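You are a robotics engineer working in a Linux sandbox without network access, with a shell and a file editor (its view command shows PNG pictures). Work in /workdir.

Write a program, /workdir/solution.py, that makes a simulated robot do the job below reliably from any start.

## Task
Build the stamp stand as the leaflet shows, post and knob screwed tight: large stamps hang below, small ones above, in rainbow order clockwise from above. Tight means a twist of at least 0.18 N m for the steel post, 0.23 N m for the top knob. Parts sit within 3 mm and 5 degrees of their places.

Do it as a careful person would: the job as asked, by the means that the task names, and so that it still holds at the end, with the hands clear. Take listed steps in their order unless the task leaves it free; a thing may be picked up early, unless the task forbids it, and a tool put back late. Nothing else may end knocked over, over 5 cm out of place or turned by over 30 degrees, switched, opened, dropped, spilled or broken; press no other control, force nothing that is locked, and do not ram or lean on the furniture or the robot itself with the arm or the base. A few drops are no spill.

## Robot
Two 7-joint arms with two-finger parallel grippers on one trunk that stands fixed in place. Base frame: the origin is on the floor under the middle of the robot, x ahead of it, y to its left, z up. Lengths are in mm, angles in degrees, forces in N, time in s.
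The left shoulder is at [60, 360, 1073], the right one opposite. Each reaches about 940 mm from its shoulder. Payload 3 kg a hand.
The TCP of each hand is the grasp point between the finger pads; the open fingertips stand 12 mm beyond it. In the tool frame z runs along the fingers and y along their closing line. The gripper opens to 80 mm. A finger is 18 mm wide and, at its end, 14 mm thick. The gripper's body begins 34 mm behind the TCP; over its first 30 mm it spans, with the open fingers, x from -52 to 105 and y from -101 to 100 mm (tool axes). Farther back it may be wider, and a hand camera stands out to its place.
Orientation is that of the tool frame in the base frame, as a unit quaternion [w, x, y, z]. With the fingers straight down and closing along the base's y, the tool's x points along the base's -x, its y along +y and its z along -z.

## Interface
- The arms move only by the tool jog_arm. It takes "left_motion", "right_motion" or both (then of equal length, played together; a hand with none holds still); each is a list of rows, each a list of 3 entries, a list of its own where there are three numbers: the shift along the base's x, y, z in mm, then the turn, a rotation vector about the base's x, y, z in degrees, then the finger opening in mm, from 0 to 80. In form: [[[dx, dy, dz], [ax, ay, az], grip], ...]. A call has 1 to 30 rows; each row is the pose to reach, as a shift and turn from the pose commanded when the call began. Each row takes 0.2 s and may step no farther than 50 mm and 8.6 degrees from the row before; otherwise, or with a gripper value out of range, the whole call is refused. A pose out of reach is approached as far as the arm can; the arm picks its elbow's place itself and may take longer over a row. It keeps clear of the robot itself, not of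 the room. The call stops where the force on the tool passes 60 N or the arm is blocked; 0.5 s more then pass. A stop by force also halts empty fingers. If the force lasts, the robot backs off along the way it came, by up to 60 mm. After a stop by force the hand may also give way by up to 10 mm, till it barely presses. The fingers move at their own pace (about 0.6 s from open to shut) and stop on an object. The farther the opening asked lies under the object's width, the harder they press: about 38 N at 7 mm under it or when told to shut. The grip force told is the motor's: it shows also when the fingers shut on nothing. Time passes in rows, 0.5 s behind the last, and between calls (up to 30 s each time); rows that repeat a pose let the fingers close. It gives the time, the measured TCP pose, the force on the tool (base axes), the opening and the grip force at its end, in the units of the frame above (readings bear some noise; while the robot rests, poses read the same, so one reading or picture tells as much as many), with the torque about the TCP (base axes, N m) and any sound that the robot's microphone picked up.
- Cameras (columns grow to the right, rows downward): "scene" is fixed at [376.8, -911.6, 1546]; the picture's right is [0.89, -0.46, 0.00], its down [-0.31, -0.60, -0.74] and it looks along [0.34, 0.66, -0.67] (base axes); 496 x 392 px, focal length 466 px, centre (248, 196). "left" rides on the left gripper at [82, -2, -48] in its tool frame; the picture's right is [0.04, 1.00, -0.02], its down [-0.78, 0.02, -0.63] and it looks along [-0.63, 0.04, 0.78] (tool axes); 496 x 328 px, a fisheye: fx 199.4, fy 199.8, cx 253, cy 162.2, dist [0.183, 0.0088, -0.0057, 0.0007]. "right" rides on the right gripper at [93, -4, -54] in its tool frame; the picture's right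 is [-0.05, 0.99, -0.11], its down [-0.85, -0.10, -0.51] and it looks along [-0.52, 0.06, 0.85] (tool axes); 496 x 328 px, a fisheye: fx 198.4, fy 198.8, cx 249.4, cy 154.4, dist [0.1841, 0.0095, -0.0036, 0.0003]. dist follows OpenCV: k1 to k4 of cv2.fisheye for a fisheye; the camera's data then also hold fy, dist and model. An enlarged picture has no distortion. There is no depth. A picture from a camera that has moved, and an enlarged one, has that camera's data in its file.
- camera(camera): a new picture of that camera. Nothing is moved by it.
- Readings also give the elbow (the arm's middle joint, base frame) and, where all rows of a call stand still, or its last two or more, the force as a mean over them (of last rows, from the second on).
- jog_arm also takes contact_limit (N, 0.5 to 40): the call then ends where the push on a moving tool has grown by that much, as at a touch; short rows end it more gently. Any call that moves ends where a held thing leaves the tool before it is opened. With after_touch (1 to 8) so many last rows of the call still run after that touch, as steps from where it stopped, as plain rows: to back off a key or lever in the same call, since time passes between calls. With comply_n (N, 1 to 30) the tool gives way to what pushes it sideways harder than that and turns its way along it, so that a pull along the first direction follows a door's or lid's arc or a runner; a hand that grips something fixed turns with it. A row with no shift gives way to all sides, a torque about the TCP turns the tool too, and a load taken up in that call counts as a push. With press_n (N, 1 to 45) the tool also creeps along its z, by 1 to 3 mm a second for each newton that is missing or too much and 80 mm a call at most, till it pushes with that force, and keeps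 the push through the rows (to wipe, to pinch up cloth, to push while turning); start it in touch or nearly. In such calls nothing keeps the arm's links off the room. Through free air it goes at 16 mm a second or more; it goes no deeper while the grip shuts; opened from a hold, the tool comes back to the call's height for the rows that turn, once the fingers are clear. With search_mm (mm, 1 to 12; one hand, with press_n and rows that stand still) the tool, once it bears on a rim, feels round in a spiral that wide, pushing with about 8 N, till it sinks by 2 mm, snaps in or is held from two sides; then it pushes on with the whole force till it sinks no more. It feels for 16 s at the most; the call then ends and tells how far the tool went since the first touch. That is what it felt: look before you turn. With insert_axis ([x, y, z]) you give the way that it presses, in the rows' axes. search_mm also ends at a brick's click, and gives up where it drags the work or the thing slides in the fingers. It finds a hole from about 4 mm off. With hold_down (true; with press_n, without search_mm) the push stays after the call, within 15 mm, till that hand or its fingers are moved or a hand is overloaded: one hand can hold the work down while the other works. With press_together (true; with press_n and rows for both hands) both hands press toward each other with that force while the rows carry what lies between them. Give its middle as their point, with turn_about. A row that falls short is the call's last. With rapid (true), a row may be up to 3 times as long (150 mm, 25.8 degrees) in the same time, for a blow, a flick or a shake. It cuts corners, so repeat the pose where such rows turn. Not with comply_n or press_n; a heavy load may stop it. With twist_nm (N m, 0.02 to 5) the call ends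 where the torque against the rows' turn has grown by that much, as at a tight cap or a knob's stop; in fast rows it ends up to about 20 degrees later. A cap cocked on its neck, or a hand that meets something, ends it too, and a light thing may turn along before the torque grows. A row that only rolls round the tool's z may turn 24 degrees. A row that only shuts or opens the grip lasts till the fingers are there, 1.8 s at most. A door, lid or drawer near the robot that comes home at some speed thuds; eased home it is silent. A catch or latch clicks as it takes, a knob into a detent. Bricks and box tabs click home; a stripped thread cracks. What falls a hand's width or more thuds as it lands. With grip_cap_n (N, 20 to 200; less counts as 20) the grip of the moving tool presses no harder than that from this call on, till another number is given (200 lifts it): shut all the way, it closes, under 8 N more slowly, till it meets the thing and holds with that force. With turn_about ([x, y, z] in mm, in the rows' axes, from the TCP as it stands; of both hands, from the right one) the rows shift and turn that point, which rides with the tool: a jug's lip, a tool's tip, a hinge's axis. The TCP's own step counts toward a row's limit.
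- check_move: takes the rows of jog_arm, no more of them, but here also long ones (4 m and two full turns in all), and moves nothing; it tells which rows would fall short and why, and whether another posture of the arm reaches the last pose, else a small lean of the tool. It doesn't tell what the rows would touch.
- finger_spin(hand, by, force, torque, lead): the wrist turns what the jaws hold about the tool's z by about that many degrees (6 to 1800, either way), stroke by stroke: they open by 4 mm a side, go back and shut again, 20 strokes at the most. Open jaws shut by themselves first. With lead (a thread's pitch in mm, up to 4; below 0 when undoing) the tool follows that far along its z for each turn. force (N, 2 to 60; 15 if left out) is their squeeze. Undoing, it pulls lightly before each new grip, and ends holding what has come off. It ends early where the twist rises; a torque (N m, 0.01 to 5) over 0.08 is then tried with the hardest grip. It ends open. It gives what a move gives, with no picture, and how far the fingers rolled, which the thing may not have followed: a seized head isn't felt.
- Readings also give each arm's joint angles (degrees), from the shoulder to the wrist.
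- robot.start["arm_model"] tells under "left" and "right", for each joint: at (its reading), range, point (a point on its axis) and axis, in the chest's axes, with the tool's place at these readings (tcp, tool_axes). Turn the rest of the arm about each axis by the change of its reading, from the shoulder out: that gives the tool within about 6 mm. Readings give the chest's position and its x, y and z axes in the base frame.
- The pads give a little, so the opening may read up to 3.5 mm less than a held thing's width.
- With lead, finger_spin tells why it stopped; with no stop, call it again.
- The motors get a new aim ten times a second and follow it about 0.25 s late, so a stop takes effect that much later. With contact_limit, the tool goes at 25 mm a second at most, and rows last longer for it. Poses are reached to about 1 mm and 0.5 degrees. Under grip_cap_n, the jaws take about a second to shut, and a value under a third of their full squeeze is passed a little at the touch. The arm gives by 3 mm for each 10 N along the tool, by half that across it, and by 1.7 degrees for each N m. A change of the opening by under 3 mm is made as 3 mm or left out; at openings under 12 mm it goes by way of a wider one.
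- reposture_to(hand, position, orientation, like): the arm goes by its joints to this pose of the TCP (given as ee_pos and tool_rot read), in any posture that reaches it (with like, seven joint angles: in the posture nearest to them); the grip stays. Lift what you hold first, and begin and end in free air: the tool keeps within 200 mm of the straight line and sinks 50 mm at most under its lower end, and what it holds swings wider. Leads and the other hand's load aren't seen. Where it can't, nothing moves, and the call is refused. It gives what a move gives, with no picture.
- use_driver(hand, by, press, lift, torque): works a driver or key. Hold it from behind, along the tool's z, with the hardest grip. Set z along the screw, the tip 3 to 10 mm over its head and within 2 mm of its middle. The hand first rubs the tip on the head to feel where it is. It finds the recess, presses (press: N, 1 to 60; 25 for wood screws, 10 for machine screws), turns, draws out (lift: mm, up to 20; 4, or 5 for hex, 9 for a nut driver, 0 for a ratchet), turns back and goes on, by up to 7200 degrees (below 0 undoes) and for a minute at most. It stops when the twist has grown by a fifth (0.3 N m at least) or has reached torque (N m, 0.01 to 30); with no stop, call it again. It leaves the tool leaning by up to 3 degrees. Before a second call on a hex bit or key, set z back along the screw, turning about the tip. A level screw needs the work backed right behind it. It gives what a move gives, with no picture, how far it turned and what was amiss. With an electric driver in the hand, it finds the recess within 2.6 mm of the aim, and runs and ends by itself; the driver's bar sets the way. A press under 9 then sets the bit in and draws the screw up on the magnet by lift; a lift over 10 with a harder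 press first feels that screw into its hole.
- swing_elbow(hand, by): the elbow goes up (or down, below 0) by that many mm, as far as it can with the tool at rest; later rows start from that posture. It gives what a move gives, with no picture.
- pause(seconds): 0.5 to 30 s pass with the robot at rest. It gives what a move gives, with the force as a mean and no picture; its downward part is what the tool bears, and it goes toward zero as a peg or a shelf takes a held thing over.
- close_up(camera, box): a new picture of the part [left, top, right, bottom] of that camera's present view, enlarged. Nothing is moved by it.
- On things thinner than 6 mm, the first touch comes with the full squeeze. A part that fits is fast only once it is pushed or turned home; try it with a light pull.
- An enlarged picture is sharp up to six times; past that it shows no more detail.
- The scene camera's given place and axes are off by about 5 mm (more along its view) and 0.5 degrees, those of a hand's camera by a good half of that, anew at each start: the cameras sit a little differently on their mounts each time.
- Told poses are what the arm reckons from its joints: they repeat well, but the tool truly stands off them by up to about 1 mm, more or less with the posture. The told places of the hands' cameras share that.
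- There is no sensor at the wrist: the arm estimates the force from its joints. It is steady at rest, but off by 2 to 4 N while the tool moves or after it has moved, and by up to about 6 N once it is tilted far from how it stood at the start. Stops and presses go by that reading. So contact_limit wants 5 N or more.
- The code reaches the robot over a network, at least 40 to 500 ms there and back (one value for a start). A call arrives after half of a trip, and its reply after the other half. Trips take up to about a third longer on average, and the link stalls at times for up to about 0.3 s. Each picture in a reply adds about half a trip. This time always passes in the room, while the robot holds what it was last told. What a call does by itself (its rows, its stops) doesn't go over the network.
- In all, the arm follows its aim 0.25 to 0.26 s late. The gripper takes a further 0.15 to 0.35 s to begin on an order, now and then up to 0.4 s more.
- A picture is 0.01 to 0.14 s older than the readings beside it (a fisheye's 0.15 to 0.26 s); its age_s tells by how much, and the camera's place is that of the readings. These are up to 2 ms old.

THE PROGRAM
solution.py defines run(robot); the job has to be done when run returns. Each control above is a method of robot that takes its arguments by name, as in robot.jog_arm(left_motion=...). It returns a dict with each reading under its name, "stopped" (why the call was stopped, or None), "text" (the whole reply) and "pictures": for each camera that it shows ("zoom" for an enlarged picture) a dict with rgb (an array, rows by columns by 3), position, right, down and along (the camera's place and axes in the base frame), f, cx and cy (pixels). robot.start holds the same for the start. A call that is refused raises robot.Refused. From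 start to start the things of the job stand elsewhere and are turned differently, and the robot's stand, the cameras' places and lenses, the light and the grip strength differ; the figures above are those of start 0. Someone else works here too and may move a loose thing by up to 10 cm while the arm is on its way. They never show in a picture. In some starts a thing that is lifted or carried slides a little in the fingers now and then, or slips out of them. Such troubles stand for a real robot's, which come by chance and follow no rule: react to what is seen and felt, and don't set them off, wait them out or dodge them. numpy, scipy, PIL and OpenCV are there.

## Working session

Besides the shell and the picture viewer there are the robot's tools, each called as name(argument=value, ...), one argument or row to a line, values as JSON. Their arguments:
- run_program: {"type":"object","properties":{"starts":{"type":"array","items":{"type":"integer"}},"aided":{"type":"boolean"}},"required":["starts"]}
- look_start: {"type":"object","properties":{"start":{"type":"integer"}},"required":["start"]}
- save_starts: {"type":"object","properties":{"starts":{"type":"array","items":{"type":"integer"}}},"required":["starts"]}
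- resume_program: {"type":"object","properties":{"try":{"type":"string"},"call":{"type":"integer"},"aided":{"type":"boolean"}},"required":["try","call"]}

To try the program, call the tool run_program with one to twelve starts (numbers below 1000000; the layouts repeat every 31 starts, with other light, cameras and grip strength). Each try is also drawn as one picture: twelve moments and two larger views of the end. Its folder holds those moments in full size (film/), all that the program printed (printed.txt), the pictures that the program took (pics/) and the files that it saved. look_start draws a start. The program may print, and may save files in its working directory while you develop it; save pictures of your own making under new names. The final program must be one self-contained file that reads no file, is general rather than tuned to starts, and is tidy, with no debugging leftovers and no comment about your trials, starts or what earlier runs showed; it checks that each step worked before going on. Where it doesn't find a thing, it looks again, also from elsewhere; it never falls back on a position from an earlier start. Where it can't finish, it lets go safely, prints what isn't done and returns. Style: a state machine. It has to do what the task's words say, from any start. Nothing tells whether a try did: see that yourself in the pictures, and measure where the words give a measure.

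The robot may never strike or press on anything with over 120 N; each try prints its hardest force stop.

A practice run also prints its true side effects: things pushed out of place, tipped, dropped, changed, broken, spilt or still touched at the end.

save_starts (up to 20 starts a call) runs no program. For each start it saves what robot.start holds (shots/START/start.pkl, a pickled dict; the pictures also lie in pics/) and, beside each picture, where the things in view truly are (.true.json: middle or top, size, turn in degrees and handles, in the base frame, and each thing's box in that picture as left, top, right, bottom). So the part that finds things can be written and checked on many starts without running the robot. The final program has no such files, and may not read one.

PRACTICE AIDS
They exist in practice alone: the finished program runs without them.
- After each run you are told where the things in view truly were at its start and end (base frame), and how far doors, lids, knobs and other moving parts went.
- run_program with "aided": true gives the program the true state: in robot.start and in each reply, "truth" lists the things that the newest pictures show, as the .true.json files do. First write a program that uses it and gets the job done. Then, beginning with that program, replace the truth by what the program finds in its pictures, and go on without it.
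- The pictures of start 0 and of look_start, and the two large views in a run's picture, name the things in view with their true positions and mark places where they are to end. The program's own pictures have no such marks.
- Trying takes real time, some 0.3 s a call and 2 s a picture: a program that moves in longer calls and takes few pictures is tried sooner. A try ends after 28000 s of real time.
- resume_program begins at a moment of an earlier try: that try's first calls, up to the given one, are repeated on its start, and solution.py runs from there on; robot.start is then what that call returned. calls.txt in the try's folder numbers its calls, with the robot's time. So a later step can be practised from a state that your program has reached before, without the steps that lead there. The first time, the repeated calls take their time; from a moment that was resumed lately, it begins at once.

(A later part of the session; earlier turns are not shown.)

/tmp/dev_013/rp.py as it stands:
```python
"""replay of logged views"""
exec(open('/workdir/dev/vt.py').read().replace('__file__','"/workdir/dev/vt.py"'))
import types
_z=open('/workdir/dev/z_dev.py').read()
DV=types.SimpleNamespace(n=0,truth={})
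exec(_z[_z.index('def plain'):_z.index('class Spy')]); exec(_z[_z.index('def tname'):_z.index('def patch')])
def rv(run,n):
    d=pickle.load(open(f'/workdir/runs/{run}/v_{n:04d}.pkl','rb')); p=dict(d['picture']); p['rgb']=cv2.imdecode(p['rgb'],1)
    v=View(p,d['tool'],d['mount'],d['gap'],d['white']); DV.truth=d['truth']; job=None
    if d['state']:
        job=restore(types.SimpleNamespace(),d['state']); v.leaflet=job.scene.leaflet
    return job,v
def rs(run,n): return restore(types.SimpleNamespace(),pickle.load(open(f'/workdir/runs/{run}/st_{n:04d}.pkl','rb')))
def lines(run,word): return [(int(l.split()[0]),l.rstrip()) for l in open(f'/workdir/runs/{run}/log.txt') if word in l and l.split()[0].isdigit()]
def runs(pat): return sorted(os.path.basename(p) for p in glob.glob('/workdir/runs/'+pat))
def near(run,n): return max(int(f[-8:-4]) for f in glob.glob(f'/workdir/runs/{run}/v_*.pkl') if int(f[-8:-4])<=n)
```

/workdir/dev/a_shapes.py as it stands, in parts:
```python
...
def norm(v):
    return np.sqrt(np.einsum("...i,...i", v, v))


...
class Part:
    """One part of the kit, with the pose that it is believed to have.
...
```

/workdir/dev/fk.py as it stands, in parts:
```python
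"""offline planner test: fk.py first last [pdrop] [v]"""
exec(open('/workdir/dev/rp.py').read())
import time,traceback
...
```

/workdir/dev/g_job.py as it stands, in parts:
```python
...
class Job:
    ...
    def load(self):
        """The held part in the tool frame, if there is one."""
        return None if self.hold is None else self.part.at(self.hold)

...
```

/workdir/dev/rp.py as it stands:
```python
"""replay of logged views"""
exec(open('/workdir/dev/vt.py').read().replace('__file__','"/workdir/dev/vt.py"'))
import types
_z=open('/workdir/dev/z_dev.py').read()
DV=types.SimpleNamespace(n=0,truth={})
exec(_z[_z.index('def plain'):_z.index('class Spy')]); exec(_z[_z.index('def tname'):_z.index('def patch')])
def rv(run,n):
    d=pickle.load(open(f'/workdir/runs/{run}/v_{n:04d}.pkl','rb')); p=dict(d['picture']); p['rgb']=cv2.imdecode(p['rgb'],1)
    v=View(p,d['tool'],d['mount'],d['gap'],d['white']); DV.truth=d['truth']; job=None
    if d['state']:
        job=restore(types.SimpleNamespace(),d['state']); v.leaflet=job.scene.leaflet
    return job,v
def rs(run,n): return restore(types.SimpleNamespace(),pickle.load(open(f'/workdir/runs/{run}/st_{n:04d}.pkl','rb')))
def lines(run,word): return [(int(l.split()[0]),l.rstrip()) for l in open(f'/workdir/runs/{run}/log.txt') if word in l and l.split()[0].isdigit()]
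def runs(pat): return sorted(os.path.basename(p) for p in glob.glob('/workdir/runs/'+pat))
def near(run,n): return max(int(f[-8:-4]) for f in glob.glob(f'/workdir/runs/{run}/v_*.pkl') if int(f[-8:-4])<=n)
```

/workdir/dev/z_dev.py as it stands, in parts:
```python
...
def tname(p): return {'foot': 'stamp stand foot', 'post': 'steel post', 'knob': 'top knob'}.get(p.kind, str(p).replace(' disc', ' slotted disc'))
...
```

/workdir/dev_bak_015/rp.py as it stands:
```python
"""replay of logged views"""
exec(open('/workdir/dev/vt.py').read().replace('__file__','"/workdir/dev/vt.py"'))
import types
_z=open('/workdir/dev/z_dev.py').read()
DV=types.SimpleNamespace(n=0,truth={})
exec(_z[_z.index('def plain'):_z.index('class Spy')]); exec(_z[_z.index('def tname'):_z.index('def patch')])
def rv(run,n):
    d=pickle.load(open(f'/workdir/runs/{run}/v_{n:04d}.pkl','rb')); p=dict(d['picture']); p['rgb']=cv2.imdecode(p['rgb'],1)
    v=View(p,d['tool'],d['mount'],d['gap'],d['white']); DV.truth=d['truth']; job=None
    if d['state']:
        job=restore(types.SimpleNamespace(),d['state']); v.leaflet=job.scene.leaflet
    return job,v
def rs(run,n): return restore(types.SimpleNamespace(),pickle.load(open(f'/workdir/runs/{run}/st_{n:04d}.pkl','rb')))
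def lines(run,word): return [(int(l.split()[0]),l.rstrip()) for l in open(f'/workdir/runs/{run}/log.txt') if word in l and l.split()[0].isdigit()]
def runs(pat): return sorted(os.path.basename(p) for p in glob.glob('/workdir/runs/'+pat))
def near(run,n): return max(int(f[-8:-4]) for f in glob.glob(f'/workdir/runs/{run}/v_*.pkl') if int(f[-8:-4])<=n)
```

```bash
cd /workdir/dev && cat > mv.py <<'EOF'
"""when did things move without being the current part"""
exec(open('/workdir/dev/rp.py').read())
for run in runs(sys.argv[1]):
    last={}; prev=0; cur=None
    for f in sorted(glob.glob(f'/workdir/runs/{run}/v_*.pkl')):
        d=pickle.load(open(f,'rb')); st=d['state']; n=int(f[-8:-4]); skip=set()
        if st:
            nm=lambda i:tname(Part(st['parts'][i]['kind'],None,1,st['parts'][i]['colour']))
            skip={nm(i) for i in st['groups']['stand'][1:]}|{cur}; cur=nm(st['part']) if st['part'] is not None else None; skip.add(cur)
        for k,t in d['truth'].items():
            if k in last and k not in skip and norm(np.subtract(t['centre'],last[k]['centre']))>3.5: print(run,f'{prev}-{n}',k,np.subtract(t['centre'],last[k]['centre']),'tilt',t['tilt'],'| part',cur)
            last[k]=t
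        prev=n
EOF
python3 mv.py '023_*'; W=120 ./lg 023_start2 385 408 a | cut -c1-125
```

```text
023_start10 70-76 stamp stand foot [22. 53.  0.] tilt 0 | part large slotted disc
023_start14 280-293 stamp stand foot [-2. -3.  0.] tilt 0 | part steel post
023_start15 113-168 stamp stand foot [2. 4. 0.] tilt 0 | part steel post
023_start2 373-428 stamp stand foot [-13. -14.   0.] tilt 0 | part top knob
023_start5 615-630 stamp stand foot [-3. -4.  0.] tilt 0 | part top knob
023_start6 114-159 stamp stand foot [ 4. -1.  0.] tilt 0 | part steel post
023_start7 114-160 stamp stand foot [9. 5. 0.] tilt 0 | part steel post
023_start8 416-421 small purple stamp [ 49.   0. -25.] tilt 91 | part small slotted disc
023_start8 693-707 stamp stand foot [ 5. -4.  0.] tilt 0 | part top knob
 385 663 . l 14 [640.4,-45.1,988.8] F [-0.3,-0.2,0.1] Mz -0.06 gap 45.4 0.1 q [28 33 9 85 -5 63 94] 
 386 664 . l 1 [640.5,-44.7,989.9] F [1,0.7,-2.2] Mz -0.01 gap 45.4 0.0 q [28 33 9 84 -6 64 93] 
 387 665 . l 1 [641.2,-45.5,990.1] F [5.3,-2.4,-0.7] Mz 0.0 gap 31.3 66.4 q [28 33 9 84 -6 64 92] 
 388 671 . l 26 (twist_nm,0.4) [637.4,-46.3,989.4] F [-6.8,-0.6,0.9] Mz -0.17 gap 31.3 65.7 q [ -3 45 53 83 -36 70 -161]
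 388 671 stroke [269. 12. 6.] {twist_nm: 0.4} -> 269 False 
 388 671 RUN_DOWN knob left
 389 672 . l 1 [637.7,-46.6,988.8] F [-0.4,1.7,0.6] Mz -0.08 gap 45.4 0.1 q [ -3 45 53 83 -37 70 -161] 
 390 676 . l 14 [640.3,-44.9,989.5] F [0.5,-1.3,0.1] Mz -0.16 gap 45.4 0.1 q [28 33 8 84 -5 63 93] 
 391 677 . l 1 [639.7,-44.8,988.2] F [-0.4,1.4,1.1] Mz -0.04 gap 45.4 0.0 q [28 32 9 85 -5 63 92] 
 392 678 . l 1 [641.1,-45.4,988.1] F [4.2,-1.7,-0.3] Mz -0.06 gap 31.7 66.1 q [28 33 9 84 -5 63 92] 
 393 684 . l 26 (twist_nm,0.4) [636.8,-46.8,987.1] F [-6.5,-1.2,1.3] Mz -0.16 gap 31.3 65.7 q [ -3 45 53 83 -37 70 -161]
 393 684 stroke [270. 12. 6.] {twist_nm: 0.4} -> 270 False 
 393 684 RUN_DOWN knob left
 394 686 . l 1 [636.2,-46.7,986.9] F [0.3,-0.5,0.1] Mz -0.06 gap 45.4 0.0 q [ -3 45 53 83 -37 70 -161] 
 395 690 . l 14 [640,-45.1,987.3] F [-0.5,0.8,0.6] Mz -0.03 gap 45.4 0.1 q [28 33 9 84 -5 63 93] 
 396 690 . l 1 [640.6,-44.5,987] F [-1.3,1.3,-0.1] Mz -0.1 gap 45.4 0.0 q [28 33 9 84 -5 64 92] 
 397 692 . l 1 [641.7,-45.2,987] F [3.9,-2.1,0.6] Mz -0.12 gap 31.3 66.1 q [28 33 9 83 -5 64 92] 
 398 698 . l 26 (twist_nm,0.4) [639.3,-43.5,987.9] F [-5,6.6,6] Mz -0.04 gap 31.3 66.0 q [ -3 45 53 83 -37 71 -161] 
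 398 698 stroke [269. 12. 6.] {twist_nm: 0.4} -> 270 False 
 398 698 RUN_DOWN knob left
 399 700 . l 1 [639.5,-41.8,987.3] F [0,1.6,-0.4] Mz -0.15 gap 45.4 0.1 q [ -4 45 53 83 -37 70 -161] 
 400 704 . l 14 [639.9,-45,986.6] F [0.7,1.6,0.1] Mz -0.04 gap 45.4 0.0 q [28 33 8 85 -6 62 93] 
 401 705 . l 1 [640.2,-45,986.5] F [1.8,1.3,0.1] Mz -0.1 gap 45.4 0.1 q [28 33 9 84 -5 63 93] 
 402 706 . l 1 [639.1,-43.9,986.1] F [-3.7,4.5,0.5] Mz -0.12 gap 31.3 65.9 q [28 33 9 85 -5 63 92] 
 403 713 . l 26 (twist_nm,0.4) [641.7,-46.8,986.7] F [5.4,-4.2,2.1] Mz -0.04 gap 31.3 66.3 q [ -3 45 53 83 -37 70 -161] 
 403 713 stroke [270. 12. 6.] {twist_nm: 0.4} -> 270 False 
 403 713 RUN_DOWN knob left
 404 714 . l 1 [641.8,-46.6,986.3] F [-0.1,1.4,1] Mz -0.11 gap 45.4 0.1 q [ -3 46 53 82 -37 70 -161] 
 405 718 . l 14 [640.8,-44.4,985] F [-0.8,2,-0.2] Mz -0.09 gap 45.4 0.0 q [28 33 9 85 -6 62 93] 
 406 719 . l 1 [640,-45.1,985.9] F [-0.3,1.6,-0.1] Mz -0.1 gap 45.4 0.1 q [28 33 9 84 -6 63 93] 
 407 720 . l 1 [641.3,-45.8,987] F [3.3,-1.2,-1.1] Mz -0.08 gap 31.3 66.6 q [28 33 9 84 -6 64 93] 
 408 726 . l 30 (twist_nm,0.33) [639.2,-50.2,986.3] F [-0.6,-8.5,7] Mz -0.05 gap 31.3 66.2 q [ 19 35 22 84 -14 64 14] 
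```

```bash
cd /workdir/dev; ls; wc -l *.py; cat mk; cat e_scene.py
```

```text
a_shapes.py
again.py
b_vision.py
base.py
bf.py
bh.py
bs.py
c_find.py
d_arm.py
e1.py
e2.py
e3.py
e4.py
e5.py
e_scene.py
ed.py
f_plan.py
fk.py
fks
g_job.py
lg
mk
mv.py
rp.py
sv.py
t1.py
t10.py
t11.py
t2.py
t3.py
t4.py
t5.py
t6.py
t7.py
t8.py
t9.py
tops.py
tr
vt.py
why.py
x1.py
x2.py
x3.py
x4.py
yaws.py
z_dev.py
   242 a_shapes.py
     8 again.py
   335 b_vision.py
    79 base.py
    19 bf.py
    18 bh.py
    29 bs.py
   271 c_find.py
   198 d_arm.py
    25 e1.py
    39 e2.py
    28 e3.py
    45 e4.py
    38 e5.py
   258 e_scene.py
     4 ed.py
   308 f_plan.py
    96 fk.py
   614 g_job.py
    13 mv.py
    16 rp.py
    13 sv.py
    19 t1.py
    42 t10.py
    14 t11.py
    25 t2.py
    51 t3.py
    31 t4.py
    28 t5.py
    30 t6.py
    22 t7.py
     6 t8.py
    37 t9.py
     5 tops.py
    60 vt.py
    18 why.py
    11 x1.py
    16 x2.py
    16 x3.py
    20 x4.py
    10 yaws.py
   107 z_dev.py
  3264 total
#!/bin/bash
# mk [final] | mk [VAR=value ...] [resume=statefile]
cd /workdir/dev
cat a_shapes.py b_vision.py c_find.py d_arm.py e_scene.py f_plan.py g_job.py > ../solution.py
[ "$1" = final ] && exit
cat z_dev.py >> ../solution.py
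for a in "$@"; do case $a in resume=*) echo "RESUME='$(base64 -w0 ../runs/${a#resume=})'";; *.py) cat $a;; *) echo "$a";; esac >> ../solution.py; done
python3 -m py_compile ../solution.py; rm -rf ../__pycache__


# ---------------------------------------------------------------- the scene

STEPS = ("large disc", "post", "large stamp", "small disc", "knob", "small stamp")
CARRIER = {
    "large disc": ("foot", SHOULDER), "post": ("large disc", HUB_TOP), "large stamp": ("large disc", PLATE - HEAD_UNDER),
    "small disc": ("post", SHOULDER), "knob": ("small disc", HUB_TOP), "small stamp": ("small disc", PLATE - HEAD_UNDER),
}
STUD_OF = {"large disc": "foot", "post": "foot", "small disc": "post", "knob": "post"}
MONITOR_BEHIND = 215.0
KNOB_DRAG = 1.5  # how far tightening the knob turns the small disc along


def step_of(part):
    return STEPS.index(part.kind)


@functools.lru_cache(maxsize=None)
def surface_points(kind):
    points = []
    for _, radius, low, high in Part(kind, pose(), 1.0).cylinders():
        for z in np.linspace(low, high, int((high - low) / 16) + 2):
            for r in np.arange(radius, 3.0, -12.0) if z == high else [radius]:
                points.append(heading(np.linspace(0, 360, 6 + int(0.55 * r), endpoint=False)) * r + Z * z)
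    return np.concatenate(points)


def move_together(parts, motion):
    for part in parts:
        part.T = motion @ part.T


class Scene:
    """What is known of the desk: the stand so far, the loose parts and those yet to be found."""

    def __init__(self, desk, foot, discs, leaflet):
        self.desk, self.leaflet = desk, leaflet
        self.stand, self.loose = [foot], list(discs)
        self.missing = [Part(kind, foot.T, foot.scale, colour) for kind in OTHER_SIZE for colour in RAINBOW]
        self.missing += [Part(kind, foot.T, foot.scale) for kind in ("post", "knob")]
        self.stand_known = True
        self.area = None
        width, slope = (LEAFLET_WIDTH + 8) * Y, turn(Y * LEAFLET_LEAN) @ Z * (LEAFLET_LENGTH + 4)
        self.fixed = apply(leaflet, np.concatenate([
            sheet_points(-width / 2 - 4 * X, width, slope, 12.0),
            sheet_points(-width / 2 + 5 * Z, width, X * slope[0], 25.0),
            sheet_points(MONITOR_BEHIND * X - 420 * Y, 760 * Y, 430 * Z, 22.0) / norm(leaflet[:3, 0])]))

    @property
    def foot(self):
        return self.stand[0]

    @property
    def lead(self):
        """The part by which the stand is measured: its uppermost disc, or the bare foot."""
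        return self.mounted("small disc") or self.mounted("large disc") or self.foot

    @property
    def known(self):
        return self.stand + self.loose

    @property
    def doubtful(self):
        return [part for part in self.loose if part.only_seen_from is not None]

    @property
    def complete(self):
        return self.stand_known and not self.missing and not self.doubtful

    def mounted(self, kind):
        return next((part for part in self.stand if part.kind == kind), None)

    def put(self, part, group=None):
        """Files the part under the stand, the loose or the missing parts; under none while it is held."""
        for parts in (self.stand, self.loose, self.missing):
            if part in parts and part.kind != "foot":
                parts.remove(part)
        if group is not None and part.kind != "foot":
            group.append(part)

    def mark_out(self, views):
        """Notes the area that the kit lies in, which is sure to be desk, and the post's block with its peg."""
        points = np.concatenate([part.origin + RING * part.radius for part in self.known])
        self.area = cv2.convexHull(np.float32(points[:, :2]))
        for post in (part for part in self.loose if part.kind == "post" and part.lowest > self.desk + 5):
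            block = np.concatenate([BLOCK_TOP, BLOCK_TOP - Z * BLOCK_HEIGHT / 2, np.outer([8, 16, 24], Z)])
            self.fixed = np.concatenate([self.fixed, apply(find_block(post, views), block)])

    def obstacles(self, without=()):
        parts = [part for part in self.known if part not in without]
        return np.concatenate([self.fixed] + [apply(part.T, surface_points(part.kind) * part.scale) for part in parts])

    def obstacles_near(self, part, origin, on_stand):
        """What is in the way of the part at this place. On the stand, its own seat isn't."""
        points = self.obstacles([part])
        far = norm((points - origin)[:, :2])
        if on_stand:
            far[far < np.where(self.mounted(CARRIER[part.kind][0]).distance(points) < 1, 45, 20)] = np.inf
        return points[far < 420]

    def cleared(self, until=None):
        """The scene without its loose parts, and with the stand built up to the turn of the part `until`."""
        future = copy.copy(self)
        future.stand, future.loose = list(self.stand), []
        for part in sorted(self.loose, key=step_of) if until else ():
            if step_of(part) < step_of(until) + bool(until.colour):
                future.stand += [part.at(turned(future.place_of(part), Z * angle, self.foot.origin)) for angle in (0, 30)]
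        return future

    def place_of(self, part):
        """The pose in which the part belongs on the stand. A stamp's x axis points out of its slot."""
        kind, height = CARRIER[part.kind]
        carrier = self.mounted(kind)
        if not part.colour:
            yaw = (self.mounted("large disc") or part).yaw + KNOB_DRAG * (part.kind == "small disc" and not self.mounted("knob"))
            return pose([*self.mounted(STUD_OF[part.kind]).origin[:2], carrier.point(height)[2]], turn(Z * yaw))
        yaw = carrier.yaw - 60 * RAINBOW.index(part.colour)
        return pose(carrier.point(height) + heading(yaw) * (carrier.radius - SEAT_DEPTH * part.scale), turn(Z * yaw))

    def off_place(self, part):
        """How far the part is shifted from its place, and how far its slots are turned from the lower disc's."""
        place = self.place_of(part)
        return part.origin - place[:3, 3], wrap(part.yaw - bearing(place[:3, 0]), 60) * (part.kind == "small disc")

    def sits_well(self, part, most_shift=1.8, most_angle=2.0):
        shift, angle = self.off_place(part)
        return abs(angle) < most_angle and (not part.colour or norm(shift) < most_shift)

    def find_on_stand(self, part, view):
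        """Measures a disc on its stud or a stamp in its slot. False if it isn't there."""
        place, others = self.place_of(part), self.known
        for out in (0, 6, 12, 18) if part.colour else (0,):
            trial = part.at(pose(place[:3, 3] + out * place[:3, 0], turn(Z * part.yaw)))
            if not part.colour:
                turn_to_slots(trial, [view])
            fit([trial], [view], desk_freedoms(trial) + (slide(Z),) * (not part.colour), others)
            if trial.score >= GOOD_FIT and abs(trial.origin[2] - place[2, 3]) < 3.5:
                yaw = bearing(place[:3, 0]) + wrap(trial.yaw - bearing(place[:3, 0]), 60)
                part.T = pose(trial.origin, turn(Z * yaw))
                if not part.colour:
                    move_together(set(self.stand) - {part}, pose((part.origin - place[:3, 3]) * [1, 1, 0]))
                return True
        return False

    def is_desk(self, spot, radius):
        return cv2.pointPolygonTest(self.area, tuple(spot[:2]), True) > radius - 25

    def free_spots(self, part, room):
        """Places on the desk with this much room all round."""
        spots = work_grid(12.0, self.desk).reshape(-1, 3)
        spots = spots[[self.is_desk(spot, part.radius) for spot in spots]]
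        points = self.obstacles([part])
        gaps = cKDTree(points[points[:, 2] < self.desk + 130, :2]).query(spots[:, :2])[0]
        return spots[gaps > room], gaps[gaps > room]

    def check_plates(self, views):
        """Measures the foot and the discs. One that isn't at the same place in two views needs another look."""
        for part in self.known:
            seen_in = witnesses(part, views, self.known)
            part.only_seen_from = None if len(seen_in) > 1 else (seen_in or views)[0].eye
        self.stand_known = self.foot.only_seen_from is None

    def observe(self, view, held=()):
        """Brings the scene up to date with a view."""
        view.leaflet = self.leaflet
        if all(part.kind != "foot" for part in held):
            self.follow_stand(view, held)
        for part in list(self.loose):
            self.follow_loose(part, view, [*self.known, *held])
        self.look_for_missing([view], held)

    def follow_loose(self, part, view, others):
        """Measures a loose part, if the view shows enough of it."""
        share, doubtful = Outline(part, view, others).share, part in self.doubtful
        if share < 0.3 or view.pixels_per_mm(part.centre) < (0.5 if doubtful else 0.75):
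            return
        trial = part.at(part.T)
        score = fit_loose(trial, [view], others, 4.0)
        if doubtful and score >= SURE_FIT and angle_between(view.eye - part.centre, part.only_seen_from - part.centre) > 12:
            part.only_seen_from = None
        if share > (0.35 if part.kind in PLATES else 0.6):
            if score >= GOOD_FIT and view.pins_down(part.centre):
                part.T = trial.T
            elif score < POOR_FIT:
                self.put(part, self.missing)

    def look_for_missing(self, views, held=()):
        for view in views:
            view.leaflet = self.leaflet
        for part in list(self.missing):
            may_be_mounted = self.stand_known and part.kind not in SCREWED and self.mounted(CARRIER[part.kind][0])
            if may_be_mounted and self.find_on_stand(part, views[-1]):
                self.put(part, self.stand)
        for fallen in (False, True):
            for sought in list(self.missing):
                found = find(sought, views, self.desk, [*self.known, *held], fallen)
                if found is not None:
                    part = self.identify(found, views) if sought.colour else sought
                    part.T, part.only_seen_from = found.T, found.only_seen_from
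                    self.put(part, self.loose)

    def identify(self, stamp, views):
        """Which of the missing stamps this one is, by its hue and by where they were last seen."""
        hue = hue_of(stamp, views, self.known)
        part = min((part for part in self.missing if (part.kind, part.hues) == (stamp.kind, stamp.hues)),
                   key=lambda part: abs(part.hue - hue) - 30 * (norm(part.origin - stamp.origin) < 10))
        if self.area is None:
            part.hue = hue
        return part

    def follow_stand(self, view, held):
        """Measures the stand, and looks for it if it isn't where it was."""
        if self.stand_known:
            shown = [part for part in self.stand[::-1] if part.kind in PLATES and view.pixels_per_mm(part.centre) > 0.75
                     and unit(view.eye - part.origin)[2] > 0.28 and Outline(part, view, [*self.known, *held]).share > 0.3]
            self.stand_known = not shown or any(self.fit_stand(part, part.T, view, held) for part in shown)
        if not self.stand_known:
            lead = self.lead
            guesses = [lead] + candidates(lead, [view], lead.origin[2], others=self.loose, most=3)
            guesses += candidates(self.foot, [view], self.desk, others=self.loose, most=3)
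            places = (self.likeliest_turn(lead, np.r_[guess.origin[:2], lead.origin[2]], view) for guess in guesses)
            self.stand_known = any(self.fit_stand(lead, T, view, held, 12.0) for T in places)

    def fit_stand(self, plate, T, view, held, reach=5.0):
        """Fits one of the stand's plates, beginning at the pose T. Only the uppermost one makes fine corrections."""
        T = shifted(T, Z * (self.desk - self.foot.origin[2]))
        others = [*(part.at(T @ inverse(plate.T) @ part.T) for part in self.stand), *self.loose, *held]
        trial, freedoms = plate.at(T), (*desk_freedoms(plate), 0.15 * slide(Z))
        if fit([trial], [view], freedoms, others, reach) < 0.85 and "disc" in plate.kind:
            second = trial.at(trial.T)
            turn_to_slots(second, [view])
            if fit([second], [view], freedoms, others) > trial.score + 0.03:
                trial = second
        if trial.score >= SURE_FIT and (plate is self.lead or norm(trial.origin - plate.origin) > 4):
            move_together(self.stand, trial.T @ inverse(plate.T))
        return trial.score >= SURE_FIT

    def follow_lower_tier(self, view):
        """Measures how the large disc and its stamps are turned against the small disc."""
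        tier = [part for part in self.stand if part.kind.startswith("large")]
        trials = [[part.at(turned(part.T, Z * angle, tier[0].origin)) for part in tier] for angle in (0, 7, 14)]
        best = max(trials, key=lambda trial: fit(trial, [view], desk_freedoms(tier[0]), self.known))
        if best[0].score >= SURE_FIT:
            move_together(tier, best[0].T @ inverse(tier[0].T))

    def likeliest_turn(self, lead, origin, view):
        """The pose of the stand's leading part at this place, turned by its slots and the stamps' colours."""
        trial = lead.at(pose(origin, lead.T[:3, :3]))
        if "disc" in lead.kind:
            turn_to_slots(trial, [view])

        def colours_seen(T):
            heads = [(part.hues, apply(T @ inverse(lead.T), part.point(HEAD_TOP - 5) + RING * 7)) for part in self.stand if part.colour]
            return sum((view.sees(head) & (view.tint(view.project(head), hues) > 0.45)).mean() for hues, head in heads)

        step = max(range(-2, 4), key=lambda step: colours_seen(turned(trial.T, Z * 60 * step)) - 0.15 * np.sqrt(abs(step)))
        return turned(trial.T, Z * 60 * step)
```

```bash
cd /workdir/dev; sed -n 1,480p g_job.py
```

```text
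# ---------------------------------------------------------------- the job

OVERVIEW_HEIGHT, FREE_HEIGHT = 1115.0, 1170.0
OVERVIEWS = ((440.0, 10.0), (380.0, 0.0), (490.0, 14.0))
CALIBRATION_POSES = ((-70, 0, 290), (-70, 0, 165), (0, 18, 165), (85, 0, 165), (165, -22, 165))
SEARCH_ROLLS = (0, 80, -70, 160)
SEARCH_GRID = tuple(itertools.product((500.0, 780.0), (-620.0, -360.0, -100.0, 160.0, 400.0)))
STROKE, USUAL_TURNS, LEAST_SINK = 270.0, {"post": 4.3, "knob": 6.0}, {"post": 3.0, "knob": 1.6}
SNUG_TWIST, PROOF_TWIST = 0.4, 0.33
MOST_VISITS, MOST_ADJUSTMENTS, MOST_HOIST = 20, 3, 12.0


class Job:
    """The state machine. Each state is a method that returns the next state, or None at the end."""

    def __init__(self, robot):
        readings = dict(robot.start)
        self.robot = robot
        self.arms = [Arm(robot, hand, readings) for hand in HANDS]
        self.arm = self.arms[1]
        self.scene = self.planner = None
        self.views, self.measures, self.false_starts = [], {}, 0
        self.part = self.grasp = self.hold = None
        self.relay, self.spin, self.stand_turn, self.stand_shift = False, 0.0, 0.0, 0 * Z
        self.way_out, self.trouble = [], None
        self.wound = 0.0
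        self.tight, self.inspected, self.moved_early = set(), set(), set()
        self.misses, self.adjustments = collections.Counter(), collections.Counter()

    def run(self):
        state, visits = self.survey, collections.Counter()
        while state is not None:
            visits[state, self.part] += 1
            if visits[state, self.part] > MOST_VISITS:
                print(f"Giving up: {self.trouble or 'the work does not get on'}.")
                state = self.finish
            try:
                state = state()
            except (Trouble, self.robot.Refused) as trouble:
                state, self.trouble = self.recover, trouble

    # ------------------------------------------------------------ moves and looks that the states share

    @property
    def calibrated(self):
        return len(self.measures) == len(self.arms)

    def held(self):
        return [] if self.hold is None else [self.part.at(self.arm.T @ self.hold)]

    def load(self):
        """The held part in the tool frame, if there is one."""
        return None if self.hold is None else self.part.at(self.hold)

    def go(self, goal, *beyond):
        """Takes the working arm to the goal if there is a clear way and it can go on from there. Tells whether it did."""
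        stations = self.planner.route(self.arm, goal, self.load())
        if stations is None or not self.arm.can_go(*stations, *beyond):
            return False
        self.arm.move(*stations)
        return True

    def travel(self, goal, purpose=None):
        """Takes the working arm to the goal, if need be by way of its usual posture high over the desk.

        If it can't get there, the pose `purpose` isn't chosen again.
        """
        arm, beyond = self.arm, [] if purpose is None else [purpose]
        if self.go(goal, *beyond):
            return
        if any(self.go(pose([x, np.clip(arm.T[1, 3], -500, 500), FREE_HEIGHT], arm.T[:3, :3])) for x in (450.0, 560.0)):
            arm.unwind()
            if self.go(goal, *beyond):
                return
        self.planner.banned += [(arm, T) for T in beyond]
        raise NoWay(f"the {arm.hand} arm has no way to the {self.part}")

    def park(self, arm):
        self.arm = arm
        goal = pose([400.0, 500.0 * arm.side, OVERVIEW_HEIGHT], tool_axes(0.0))
        if not arm.is_at(goal, 30.0):
            self.travel(goal)
            if arm.twisted:
                arm.unwind()

    def use(self, arm):
        """Makes this the working arm, with the other one out of its way."""
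        self.park(self.arms[1 - self.arms.index(arm)])
        self.arm = arm
        return arm

    def look(self, point=None, radius=None, beside=()):
        """Takes a picture and measures in it the held part, the stand and the loose parts."""
        view = self.arm.look(point, radius)
        if self.hold is not None:
            self.hold = measure_hold(self.part, self.hold, view, self.scene.known)
        self.scene.observe(view, [*self.held(), *beside])
        if point is not None and not self.scene.complete:
            self.scene.observe(self.arm.look(), [*self.held(), *beside])
        return view

    def go_and_look(self, point, roll, height, radius=None):
        """Looks at a point from nearby, with the hand rolled so far from its usual yaw."""
        nearest = min(self.arms, key=lambda arm: norm(point - arm.shoulder) - 150 * (arm is self.arm))
        arm = self.use(nearest) if self.hold is None else self.arm
        yaw = arm.azimuth(point) - arm.side * roll
        T = pose(point - 70 * heading(yaw) + height * Z, tool_axes(yaw))
        points = self.scene.obstacles()
        while arm.stretch(T) > EASY_STRETCH or self.planner.room(arm, T, points, FULL_OPENING, self.load()) < 25:
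            T = shifted(T, 10 * Z - 15 * heading(arm.azimuth(T[:3, 3])))
        self.travel(T)
        return self.look(None if radius is None else point, radius)

    def look_around(self, spot, roll):
        """Takes a wide view of the desk round a spot, if the hand can get there."""
        with contextlib.suppress(NoWay):
            self.go_and_look(np.array([*spot[:2], self.scene.desk]), roll, 240.0)

    def look_at_stand(self, roll):
        view = self.go_and_look(self.scene.lead.origin - 20 * Z, roll, 140.0, 125.0)
        if self.scene.stand_known and self.scene.mounted("small disc"):
            self.scene.follow_lower_tier(view)
        return view

    def take(self, grasp):
        """Closes the fingers on a part, looking twice on the way in whether things are still as planned."""
        part, arm, scene, T = grasp.part, self.use(grasp.arm), self.scene, grasp.T
        arm.opening = grasp.width + SPARE_OPENING
        self.travel(hover_over(T), T)
        for short in (24.0, 0.0):
            before = {other: other.T for other in scene.known}
            wide = short or part.kind in PLATES
            self.look(*(self.stand_ball() if part in scene.stand else () if wide else (part.centre, part.radius + 60)))
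            if not scene.complete or any(norm(other.origin - was[:3, 3]) > 8 for other, was in before.items()):
                raise Trouble(f"things have moved near the {part}")
            T = turned(shifted(T, part.origin - before[part][:3, 3]), swing(before[part][:3, 2], part.axis), part.origin)
            self.way_out = [hover_over(T)]
            if arm.creep(shifted(T, -short * T[:3, 2])):
                raise Trouble(f"the fingers met something at the {part}")
        self.close_on(part, grasp.width)

    def close_on(self, part, width):
        self.arm.grip(0)
        if abs(self.arm.gap + 1 - width) > 4.5:
            raise Trouble(f"the fingers didn't close on the {part}")

    def carry(self, part):
        """Notes that the part now rides with the hand, squarely between the fingers."""
        hold = inverse(self.arm.T) @ part.T
        axis = hold[:3, 2]
        self.hold = turned(hold, swing(axis, axis * (Y if abs(axis[1]) > 0.8 else X + Z)), 0 * Z)
        self.hold[1, 3] = 0.0
        self.scene.put(part)

    def release(self):
        """Opens the fingers and draws the hand back."""
        arm = self.arm
        if self.hold is not None:
            self.part.T, self.hold = arm.T @ self.hold, None
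        self.way_out = [hover_over(arm.T)]
        arm.grip(max(arm.gap, self.part.grip_width) + SPARE_OPENING - 2)
        self.back_out()

    def back_out(self):
        way, self.way_out = self.way_out, []
        if way:
            self.arm.move(*way, step=12.0)

    def stand_ball(self):
        lead = self.scene.lead
        return lead.centre, lead.radius + 35

    def line_up(self):
        """Brings the held part near its place and measures both. Returns the way in, or None if it has changed."""
        def way_in():
            return self.planner.way_in(self.part, self.scene.place_of(self.part), self.hold, self.spin)

        planned = way_in()
        self.travel(planned[0], planned[-1])
        self.look()
        way = way_in()
        change = inverse(planned[0]) @ way[0]
        return way if self.scene.stand_known and norm(change[:3, 3]) < 7 and norm(turn_vector(change[:3, :3])) < 5 else None

    def miss(self, what):
        """The trouble of a part that missed its place. Every second time it is set down and gripped anew."""
        self.misses[self.part] += 1
        self.relay = self.misses[self.part] % 2 == 0 or "disc" in self.part.kind
        return Trouble(f"the {self.part} {what}")

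    def top_grasp(self, part, angle, shift=0 * Z):
        """A grasp along the axis of the post or the knob, from which the hand can roll clockwise by the angle."""
        point = part.origin + Z * grasp_height(part, 0)
        arm = min(self.arms, key=lambda arm: max(arm.stretch(pose(point, DOWN)), arm.stretch(pose(point + shift, DOWN)),
                                                 660 + (arm is not self.arm)))
        low, high = ROLL_RANGE[arm.hand]
        yaw = arm.azimuth(point) + np.clip(angle / 2, low + 5 + angle, high - 5)
        return Grasp(0.0, part, arm, 0, pose(point, tool_axes(yaw)), part.grip_width)

    def stroke(self, angle, speed, sink, **options):
        """Rolls clockwise by `speed` a row while aiming `sink` mm lower. Returns the angle and whether it stopped."""
        arm, start = self.arm, self.arm.T
        self.way_out = [hover_over(start)]
        angles = np.linspace(0, angle, int(np.ceil(abs(angle) / speed)) + 1)
        poses = [shifted(turned(start, start[:3, 2] * a), -Z * (sink + (sink > 0) * THREAD_PITCH * a / 360)) for a in angles]
        stopped = arm.play([poses[0], *poses, shifted(poses[-1], Z * sink)], **options)
        return arm.attitude(start)[1] - arm.attitude(arm.T)[1], bool(stopped)

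    def roll_left(self):
        """How far the hand can still roll clockwise."""
        return self.arm.roll(self.arm.T) - ROLL_RANGE[self.arm.hand][0] - 5

    def turns_left(self):
        """About how many more turns the thread takes."""
        return USUAL_TURNS[self.part.kind] - self.wound / 360

    def regrip(self):
        """Opens the fingers, rolls back for a full stroke and closes them again on the post or the knob."""
        arm, part = self.arm, self.part
        arm.grip(part.grip_width + SPARE_OPENING)
        start, angle = arm.T, STROKE - self.roll_left()
        rolls = [turned(start, -start[:3, 2] * angle * share) for share in eased(abs(angle) / 22, 2)]
        thread_left = max(1.0, THREAD_PITCH * self.turns_left())
        height = self.scene.place_of(part)[2, 3] + grasp_height(part, 0) + thread_left
        goal = pose([*part.origin[:2], height], tool_axes(arm.attitude(start)[1] + angle))
        if arm.play(rolls):
            raise Trouble(f"the hand met something at the {part}")
        arm.move(goal)
        self.close_on(part, part.grip_width)

    # ------------------------------------------------------------ states: getting to know the desk

    def survey(self):
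        """Looks over the desk from above and finds its height, the foot, the discs and the leaflet."""
        (left, right), (x, tilt) = self.arms, OVERVIEWS[self.false_starts % len(OVERVIEWS)]
        views = []
        for arm, y in ((right, -520.0), (left, 0.0), (left, 280.0), (right, -250.0)):
            rise = Z * max(0.0, OVERVIEW_HEIGHT - 60 - arm.T[2, 3])
            arm.move(shifted(arm.T, rise), pose([x, y, OVERVIEW_HEIGHT], tool_axes(0.0, tilt)))
            views.append(arm.look())
        self.views = sorted(views, key=lambda view: view.eye[1])
        desk, scale = np.mean(list(self.measures.values()), 0) if self.calibrated else (find_desk_height(self.views), 1.0)
        parts = []
        for kind in PLATES:
            parts.append(first_sight(kind, parts[0].scale if parts else scale, views, desk, parts))
            if parts[-1] is None:
                raise Trouble(f"the {kind} isn't to be seen")
        leaflet = find_leaflet(views, parts[0])
        if leaflet is None:
            raise Trouble("the leaflet isn't to be seen")
        for part in parts * self.calibrated:
            part.scale = scale
        self.scene = Scene(desk, parts[0], parts[1:], refine_leaflet(leaflet, views) if self.calibrated else leaflet)
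        self.planner = Planner(self.scene, self.arms)
        return self.take_stock if self.calibrated else self.calibrate

    def calibrate(self):
        """Looks at a large part from all round, to learn how a camera sits, the desk's height and the kit's scale."""
        arm = self.use(next(arm for arm in self.arms[::-1] if arm not in self.measures))
        part = min(self.scene.known, key=lambda part: norm(part.origin - arm.shoulder))
        azimuth, views = arm.azimuth(part.origin), []
        for roll, tilt, height in CALIBRATION_POSES:
            T = pose(part.origin + Z * height, tool_axes(azimuth - arm.side * roll, tilt))
            self.travel(shifted(T, -heading(azimuth) * max(20 + 1.5 * abs(tilt), 1.1 * (arm.stretch(T) - 680))))
            views.append(arm.look(part.point(10.0), 110.0))
            if rough_fit(part, views[-1]).score < GOOD_FIT:
                raise Trouble(f"the {part} isn't where it was")
        if fit_mount(part, views, ()) < 0.7:
            raise Trouble(f"the {arm.hand} camera's views don't agree")
        arm.mount = views[0].mount
        self.measures[arm] = part.origin[2], part.scale
        self.park(arm)
        return self.survey if self.calibrated else self.calibrate

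    def take_stock(self):
        """Finds all parts in the views of the calibrated cameras."""
        self.scene.check_plates(self.views)
        self.scene.look_for_missing(self.views)
        return self.search

    def search(self):
        """Looks from other places until nothing is missing and every part has been seen from two sides."""
        scene = self.scene
        last_seen = ([scene.foot] * (not scene.stand_known) + scene.missing + scene.doubtful + [scene.foot])[0].origin
        outlooks = [(last_seen, roll) for roll in SEARCH_ROLLS] + [(spot, roll) for roll in SEARCH_ROLLS[:2] for spot in SEARCH_GRID]
        for spot, roll in outlooks:
            if scene.missing or not scene.stand_known:
                self.look_around(spot, roll)
            for part in scene.doubtful:
                self.confirm(part)
            if scene.complete:
                return self.sort_out if scene.area is None else self.choose
        print(f"Not found: the {[*scene.missing, *scene.doubtful, 'stand'][0]}.")
        return self.finish

    def confirm(self, part):
        """Looks at a part from other sides. If its place shifts with the view, it was something else."""
        centre = part.centre
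        for roll in SEARCH_ROLLS:
            if part in self.scene.doubtful:
                self.look_around(centre, roll)
        if part in self.scene.doubtful and norm(part.centre - centre) > 20:
            self.scene.put(part, self.scene.missing)
        part.only_seen_from = None

    def sort_out(self):
        """Settles the stamps' colours and the kit's area, once all parts have been found."""
        tell_colours_apart([part for part in self.scene.loose if part.colour])
        self.scene.mark_out(self.views)
        return self.choose

    # ------------------------------------------------------------ states: building

    def choose(self):
        """Decides what comes next in the leaflet's order, and how to get at it."""
        scene, planner = self.scene, self.planner
        if self.hold is not None:
            return self.deliver
        if not scene.complete:
            return self.search
        top = scene.stand[-1].kind
        for self.part in (part for part in scene.stand[1:] if part.kind == top):
            if top in SCREWED and self.part not in self.tight:
                return self.screw
            if not scene.sits_well(self.part) and self.adjustments[self.part] < MOST_ADJUSTMENTS:
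                return self.adjust
        if top in OTHER_SIZE and top not in self.inspected and all(part.kind != top for part in scene.loose):
            return self.inspect
        if not scene.loose:
            return self.finish
        if top == "foot" and not planner.reaches_stand():
            return self.plan_relay([scene.foot])
        step = min(map(step_of, scene.loose))
        for part in (part for part in scene.loose if step_of(part) > step and part not in self.moved_early):
            if part.upright and norm(part.origin - scene.foot.origin) < 260 and not planner.is_handy(part) and planner.any_grasps(part):
                return self.plan_relay([part])
        grasps = {part: planner.grasps(part) for part in scene.loose if step_of(part) == step}
        self.stand_turn, self.grasp = planner.next_move(grasps)
        if self.grasp is None:
            return self.plan_relay(list(grasps))
        self.part, self.relay, self.stand_shift = self.grasp.part, False, 0 * Z
        return self.move_stand if self.stand_turn else self.fetch

    def plan_relay(self, parts):
        """Gets ready to move one of the parts to a handier place, or something that is in their way."""
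        self.grasp = self.planner.clearing_move(parts)
        if self.grasp is None:
            self.stand_turn, self.stand_shift = 0.0, self.planner.stand_shift(parts)
            if self.stand_shift is not None:
                return self.move_stand
            self.misses[parts[0]] += 1
            self.look_around(parts[0].centre, SEARCH_ROLLS[self.misses[parts[0]] % len(SEARCH_ROLLS)])
            raise Trouble(f"the {parts[0]} can't be gripped")
        self.part, self.relay = self.grasp.part, True
        return self.fetch

    def fetch(self):
        """Picks the chosen part up. A disc will hide the stand, so the stand is measured first."""
        part, arm = self.part, self.use(self.grasp.arm)
        if "disc" in part.kind and not self.relay:
            self.sight_stud()
        self.take(self.grasp)
        self.carry(part)
        self.way_out = [shifted(arm.T, lift_of(part, arm.T))]
        self.back_out()
        if "disc" in part.kind or not part.upright:
            self.look()
        return self.deliver

    def sight_stud(self):
        stud = self.scene.mounted(STUD_OF[self.part.kind]).point(STUD_TOP)
        T = pose(stud + 40 * Z, tool_axes(self.arm.azimuth(stud)))
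        self.travel(shifted(T, T[:3, 0] * max(0.0, 1.1 * (self.arm.stretch(T) - EASY_STRETCH))))
        self.look(*self.stand_ball())

    def deliver(self):
        """Decides where the held part goes: to its place if the hand can take it there, else back to the desk."""
        if not self.scene.stand_known:
            self.look_around(self.scene.foot.origin, 0)
        if self.relay or not self.scene.stand_known:
            return self.set_down
        cost, self.spin = self.planner.placings(self.arm, self.part, self.hold, self.scene.place_of(self.part))[0]
        if not np.isfinite(cost):
            return self.set_down
        return self.hang if self.part.colour else self.mount

    def set_down(self):
        """Sets the held part down on a free spot of the desk."""
        arm, part = self.arm, self.part
        place, spin = self.planner.resting_place(arm, part, self.hold)
        above, down = self.planner.way_in(part, place, self.hold, spin, on_desk=True)
        self.travel(above, down)
        self.way_out = [above]
        arm.creep(shifted(down, 3 * Z), limit=6.0) or arm.creep(shifted(down, -4 * Z), step=1.5, limit=5.0)
        self.scene.put(part, self.scene.loose)
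        self.moved_early.add(part)
        self.release()
        part.T = pose([*part.origin[:2], place[2, 3]], turn(Z * spin) @ place[:3, :3])
        self.look(part.centre, part.radius + 70)
        return self.choose

    def mount(self):
        """Lowers a disc, the post or the knob over its stud."""
        arm, part = self.arm, self.part
        way = self.line_up()
        if way is None:
            return self.deliver
        above, seat = way
        sunk = above[2, 3] - STUD_GAP - LEAST_SINK.get(part.kind, 3.0)
        self.way_out = [above]
        arm.creep(shifted(above, (6 - STUD_GAP) * Z), limit=6.0) or arm.creep(shifted(seat, -4 * Z), step=2.5, limit=6.0)
        if arm.T[2, 3] > sunk - 1:
            arm.play([arm.T] * 4, press_n=8.0, search_mm=5.0, insert_axis=[0.0, 0.0, -1.0])
            arm.creep(shifted(arm.T, Z * (seat[2, 3] - 4 - arm.T[2, 3])), step=2.5, limit=6.0)
        lowest, highest = (seat[2, 3], sunk) if part.kind in SCREWED else (seat[2, 3] - 3, seat[2, 3] + 3)
        if not lowest < arm.T[2, 3] < highest:
            raise self.miss("didn't go onto its stud")
        move_together(self.scene.stand, pose((arm.T - seat)[:3, 3] * [1, 1, 0]))
        if part.kind in SCREWED:
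            self.scene.put(part, self.scene.stand)
            self.wound = 0.0
            return self.screw
        self.release()
        return self.check

    def hang(self):
        """Slides a stamp's neck into its slot and lowers its head onto the disc."""
        arm = self.arm
        way = self.line_up()
        if way is None:
            return self.deliver
        _, entry, over, seat = way
        out = self.scene.place_of(self.part)[:3, 0]
        self.way_out = [arm.T]
        if arm.creep(entry, shifted(entry, -out * (self.part.radius + 4))):
            raise self.miss("met something before its slot")
        self.way_out = [entry] + self.way_out
        if arm.creep(over, shifted(seat, 0.3 * Z), step=4.0, limit=8.0) and norm((arm.T - seat)[:2, 3]) > 2.5:
            raise self.miss("didn't slide into its slot")
        self.release()
        return self.check

    def check(self):
        """Measures where the part that was just let go has come to rest."""
        scene, part = self.scene, self.part
        view = self.look(*self.stand_ball(), beside=[part]) if part.colour else self.look(beside=[part])
        if not scene.find_on_stand(part, view):
            scene.put(part, scene.missing)
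            raise Trouble(f"the {part} isn't on the stand")
        scene.put(part, scene.stand)
        return self.choose

    def adjust(self):
        """Takes a part that is on the stand but off its place, and moves it there."""
        scene, part = self.scene, self.part
        self.adjustments[part] += 1
        grasps = self.planner.grasps(part)
        if not grasps:
            return self.choose
        self.take(min(grasps, key=lambda grasp: grasp.cost - 5 * (grasp.arm is self.arm)))
        self.carry(part)
        if "disc" in part.kind:
            self.look()
        shift, angle = scene.off_place(self.held()[0])
        start, goal = self.arm.T, turned(shifted(self.arm.T, -shift * [1, 1, 0]), -angle * Z)
        self.arm.creep(shifted(start, 3 * Z), shifted(goal, 3 * Z), goal, step=2.0)
        self.release()
        return self.check

    def screw(self):
        """Gets a hold of the post or the knob, which stands on its stud, with the tool along its axis."""
        part, scene, hold = self.part, self.scene, self.hold
        if hold is None:
            self.take(self.top_grasp(part, STROKE))
            return self.run_down
        if angle_between(hold[:3, 2], -Z) < 3 and norm(hold[:3, 3] - Z * grasp_height(part, 0)) < 3:
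            part.T, self.hold = pose(self.arm.T[:3, 3] - Z * hold[2, 3]), None
            return self.run_down
```

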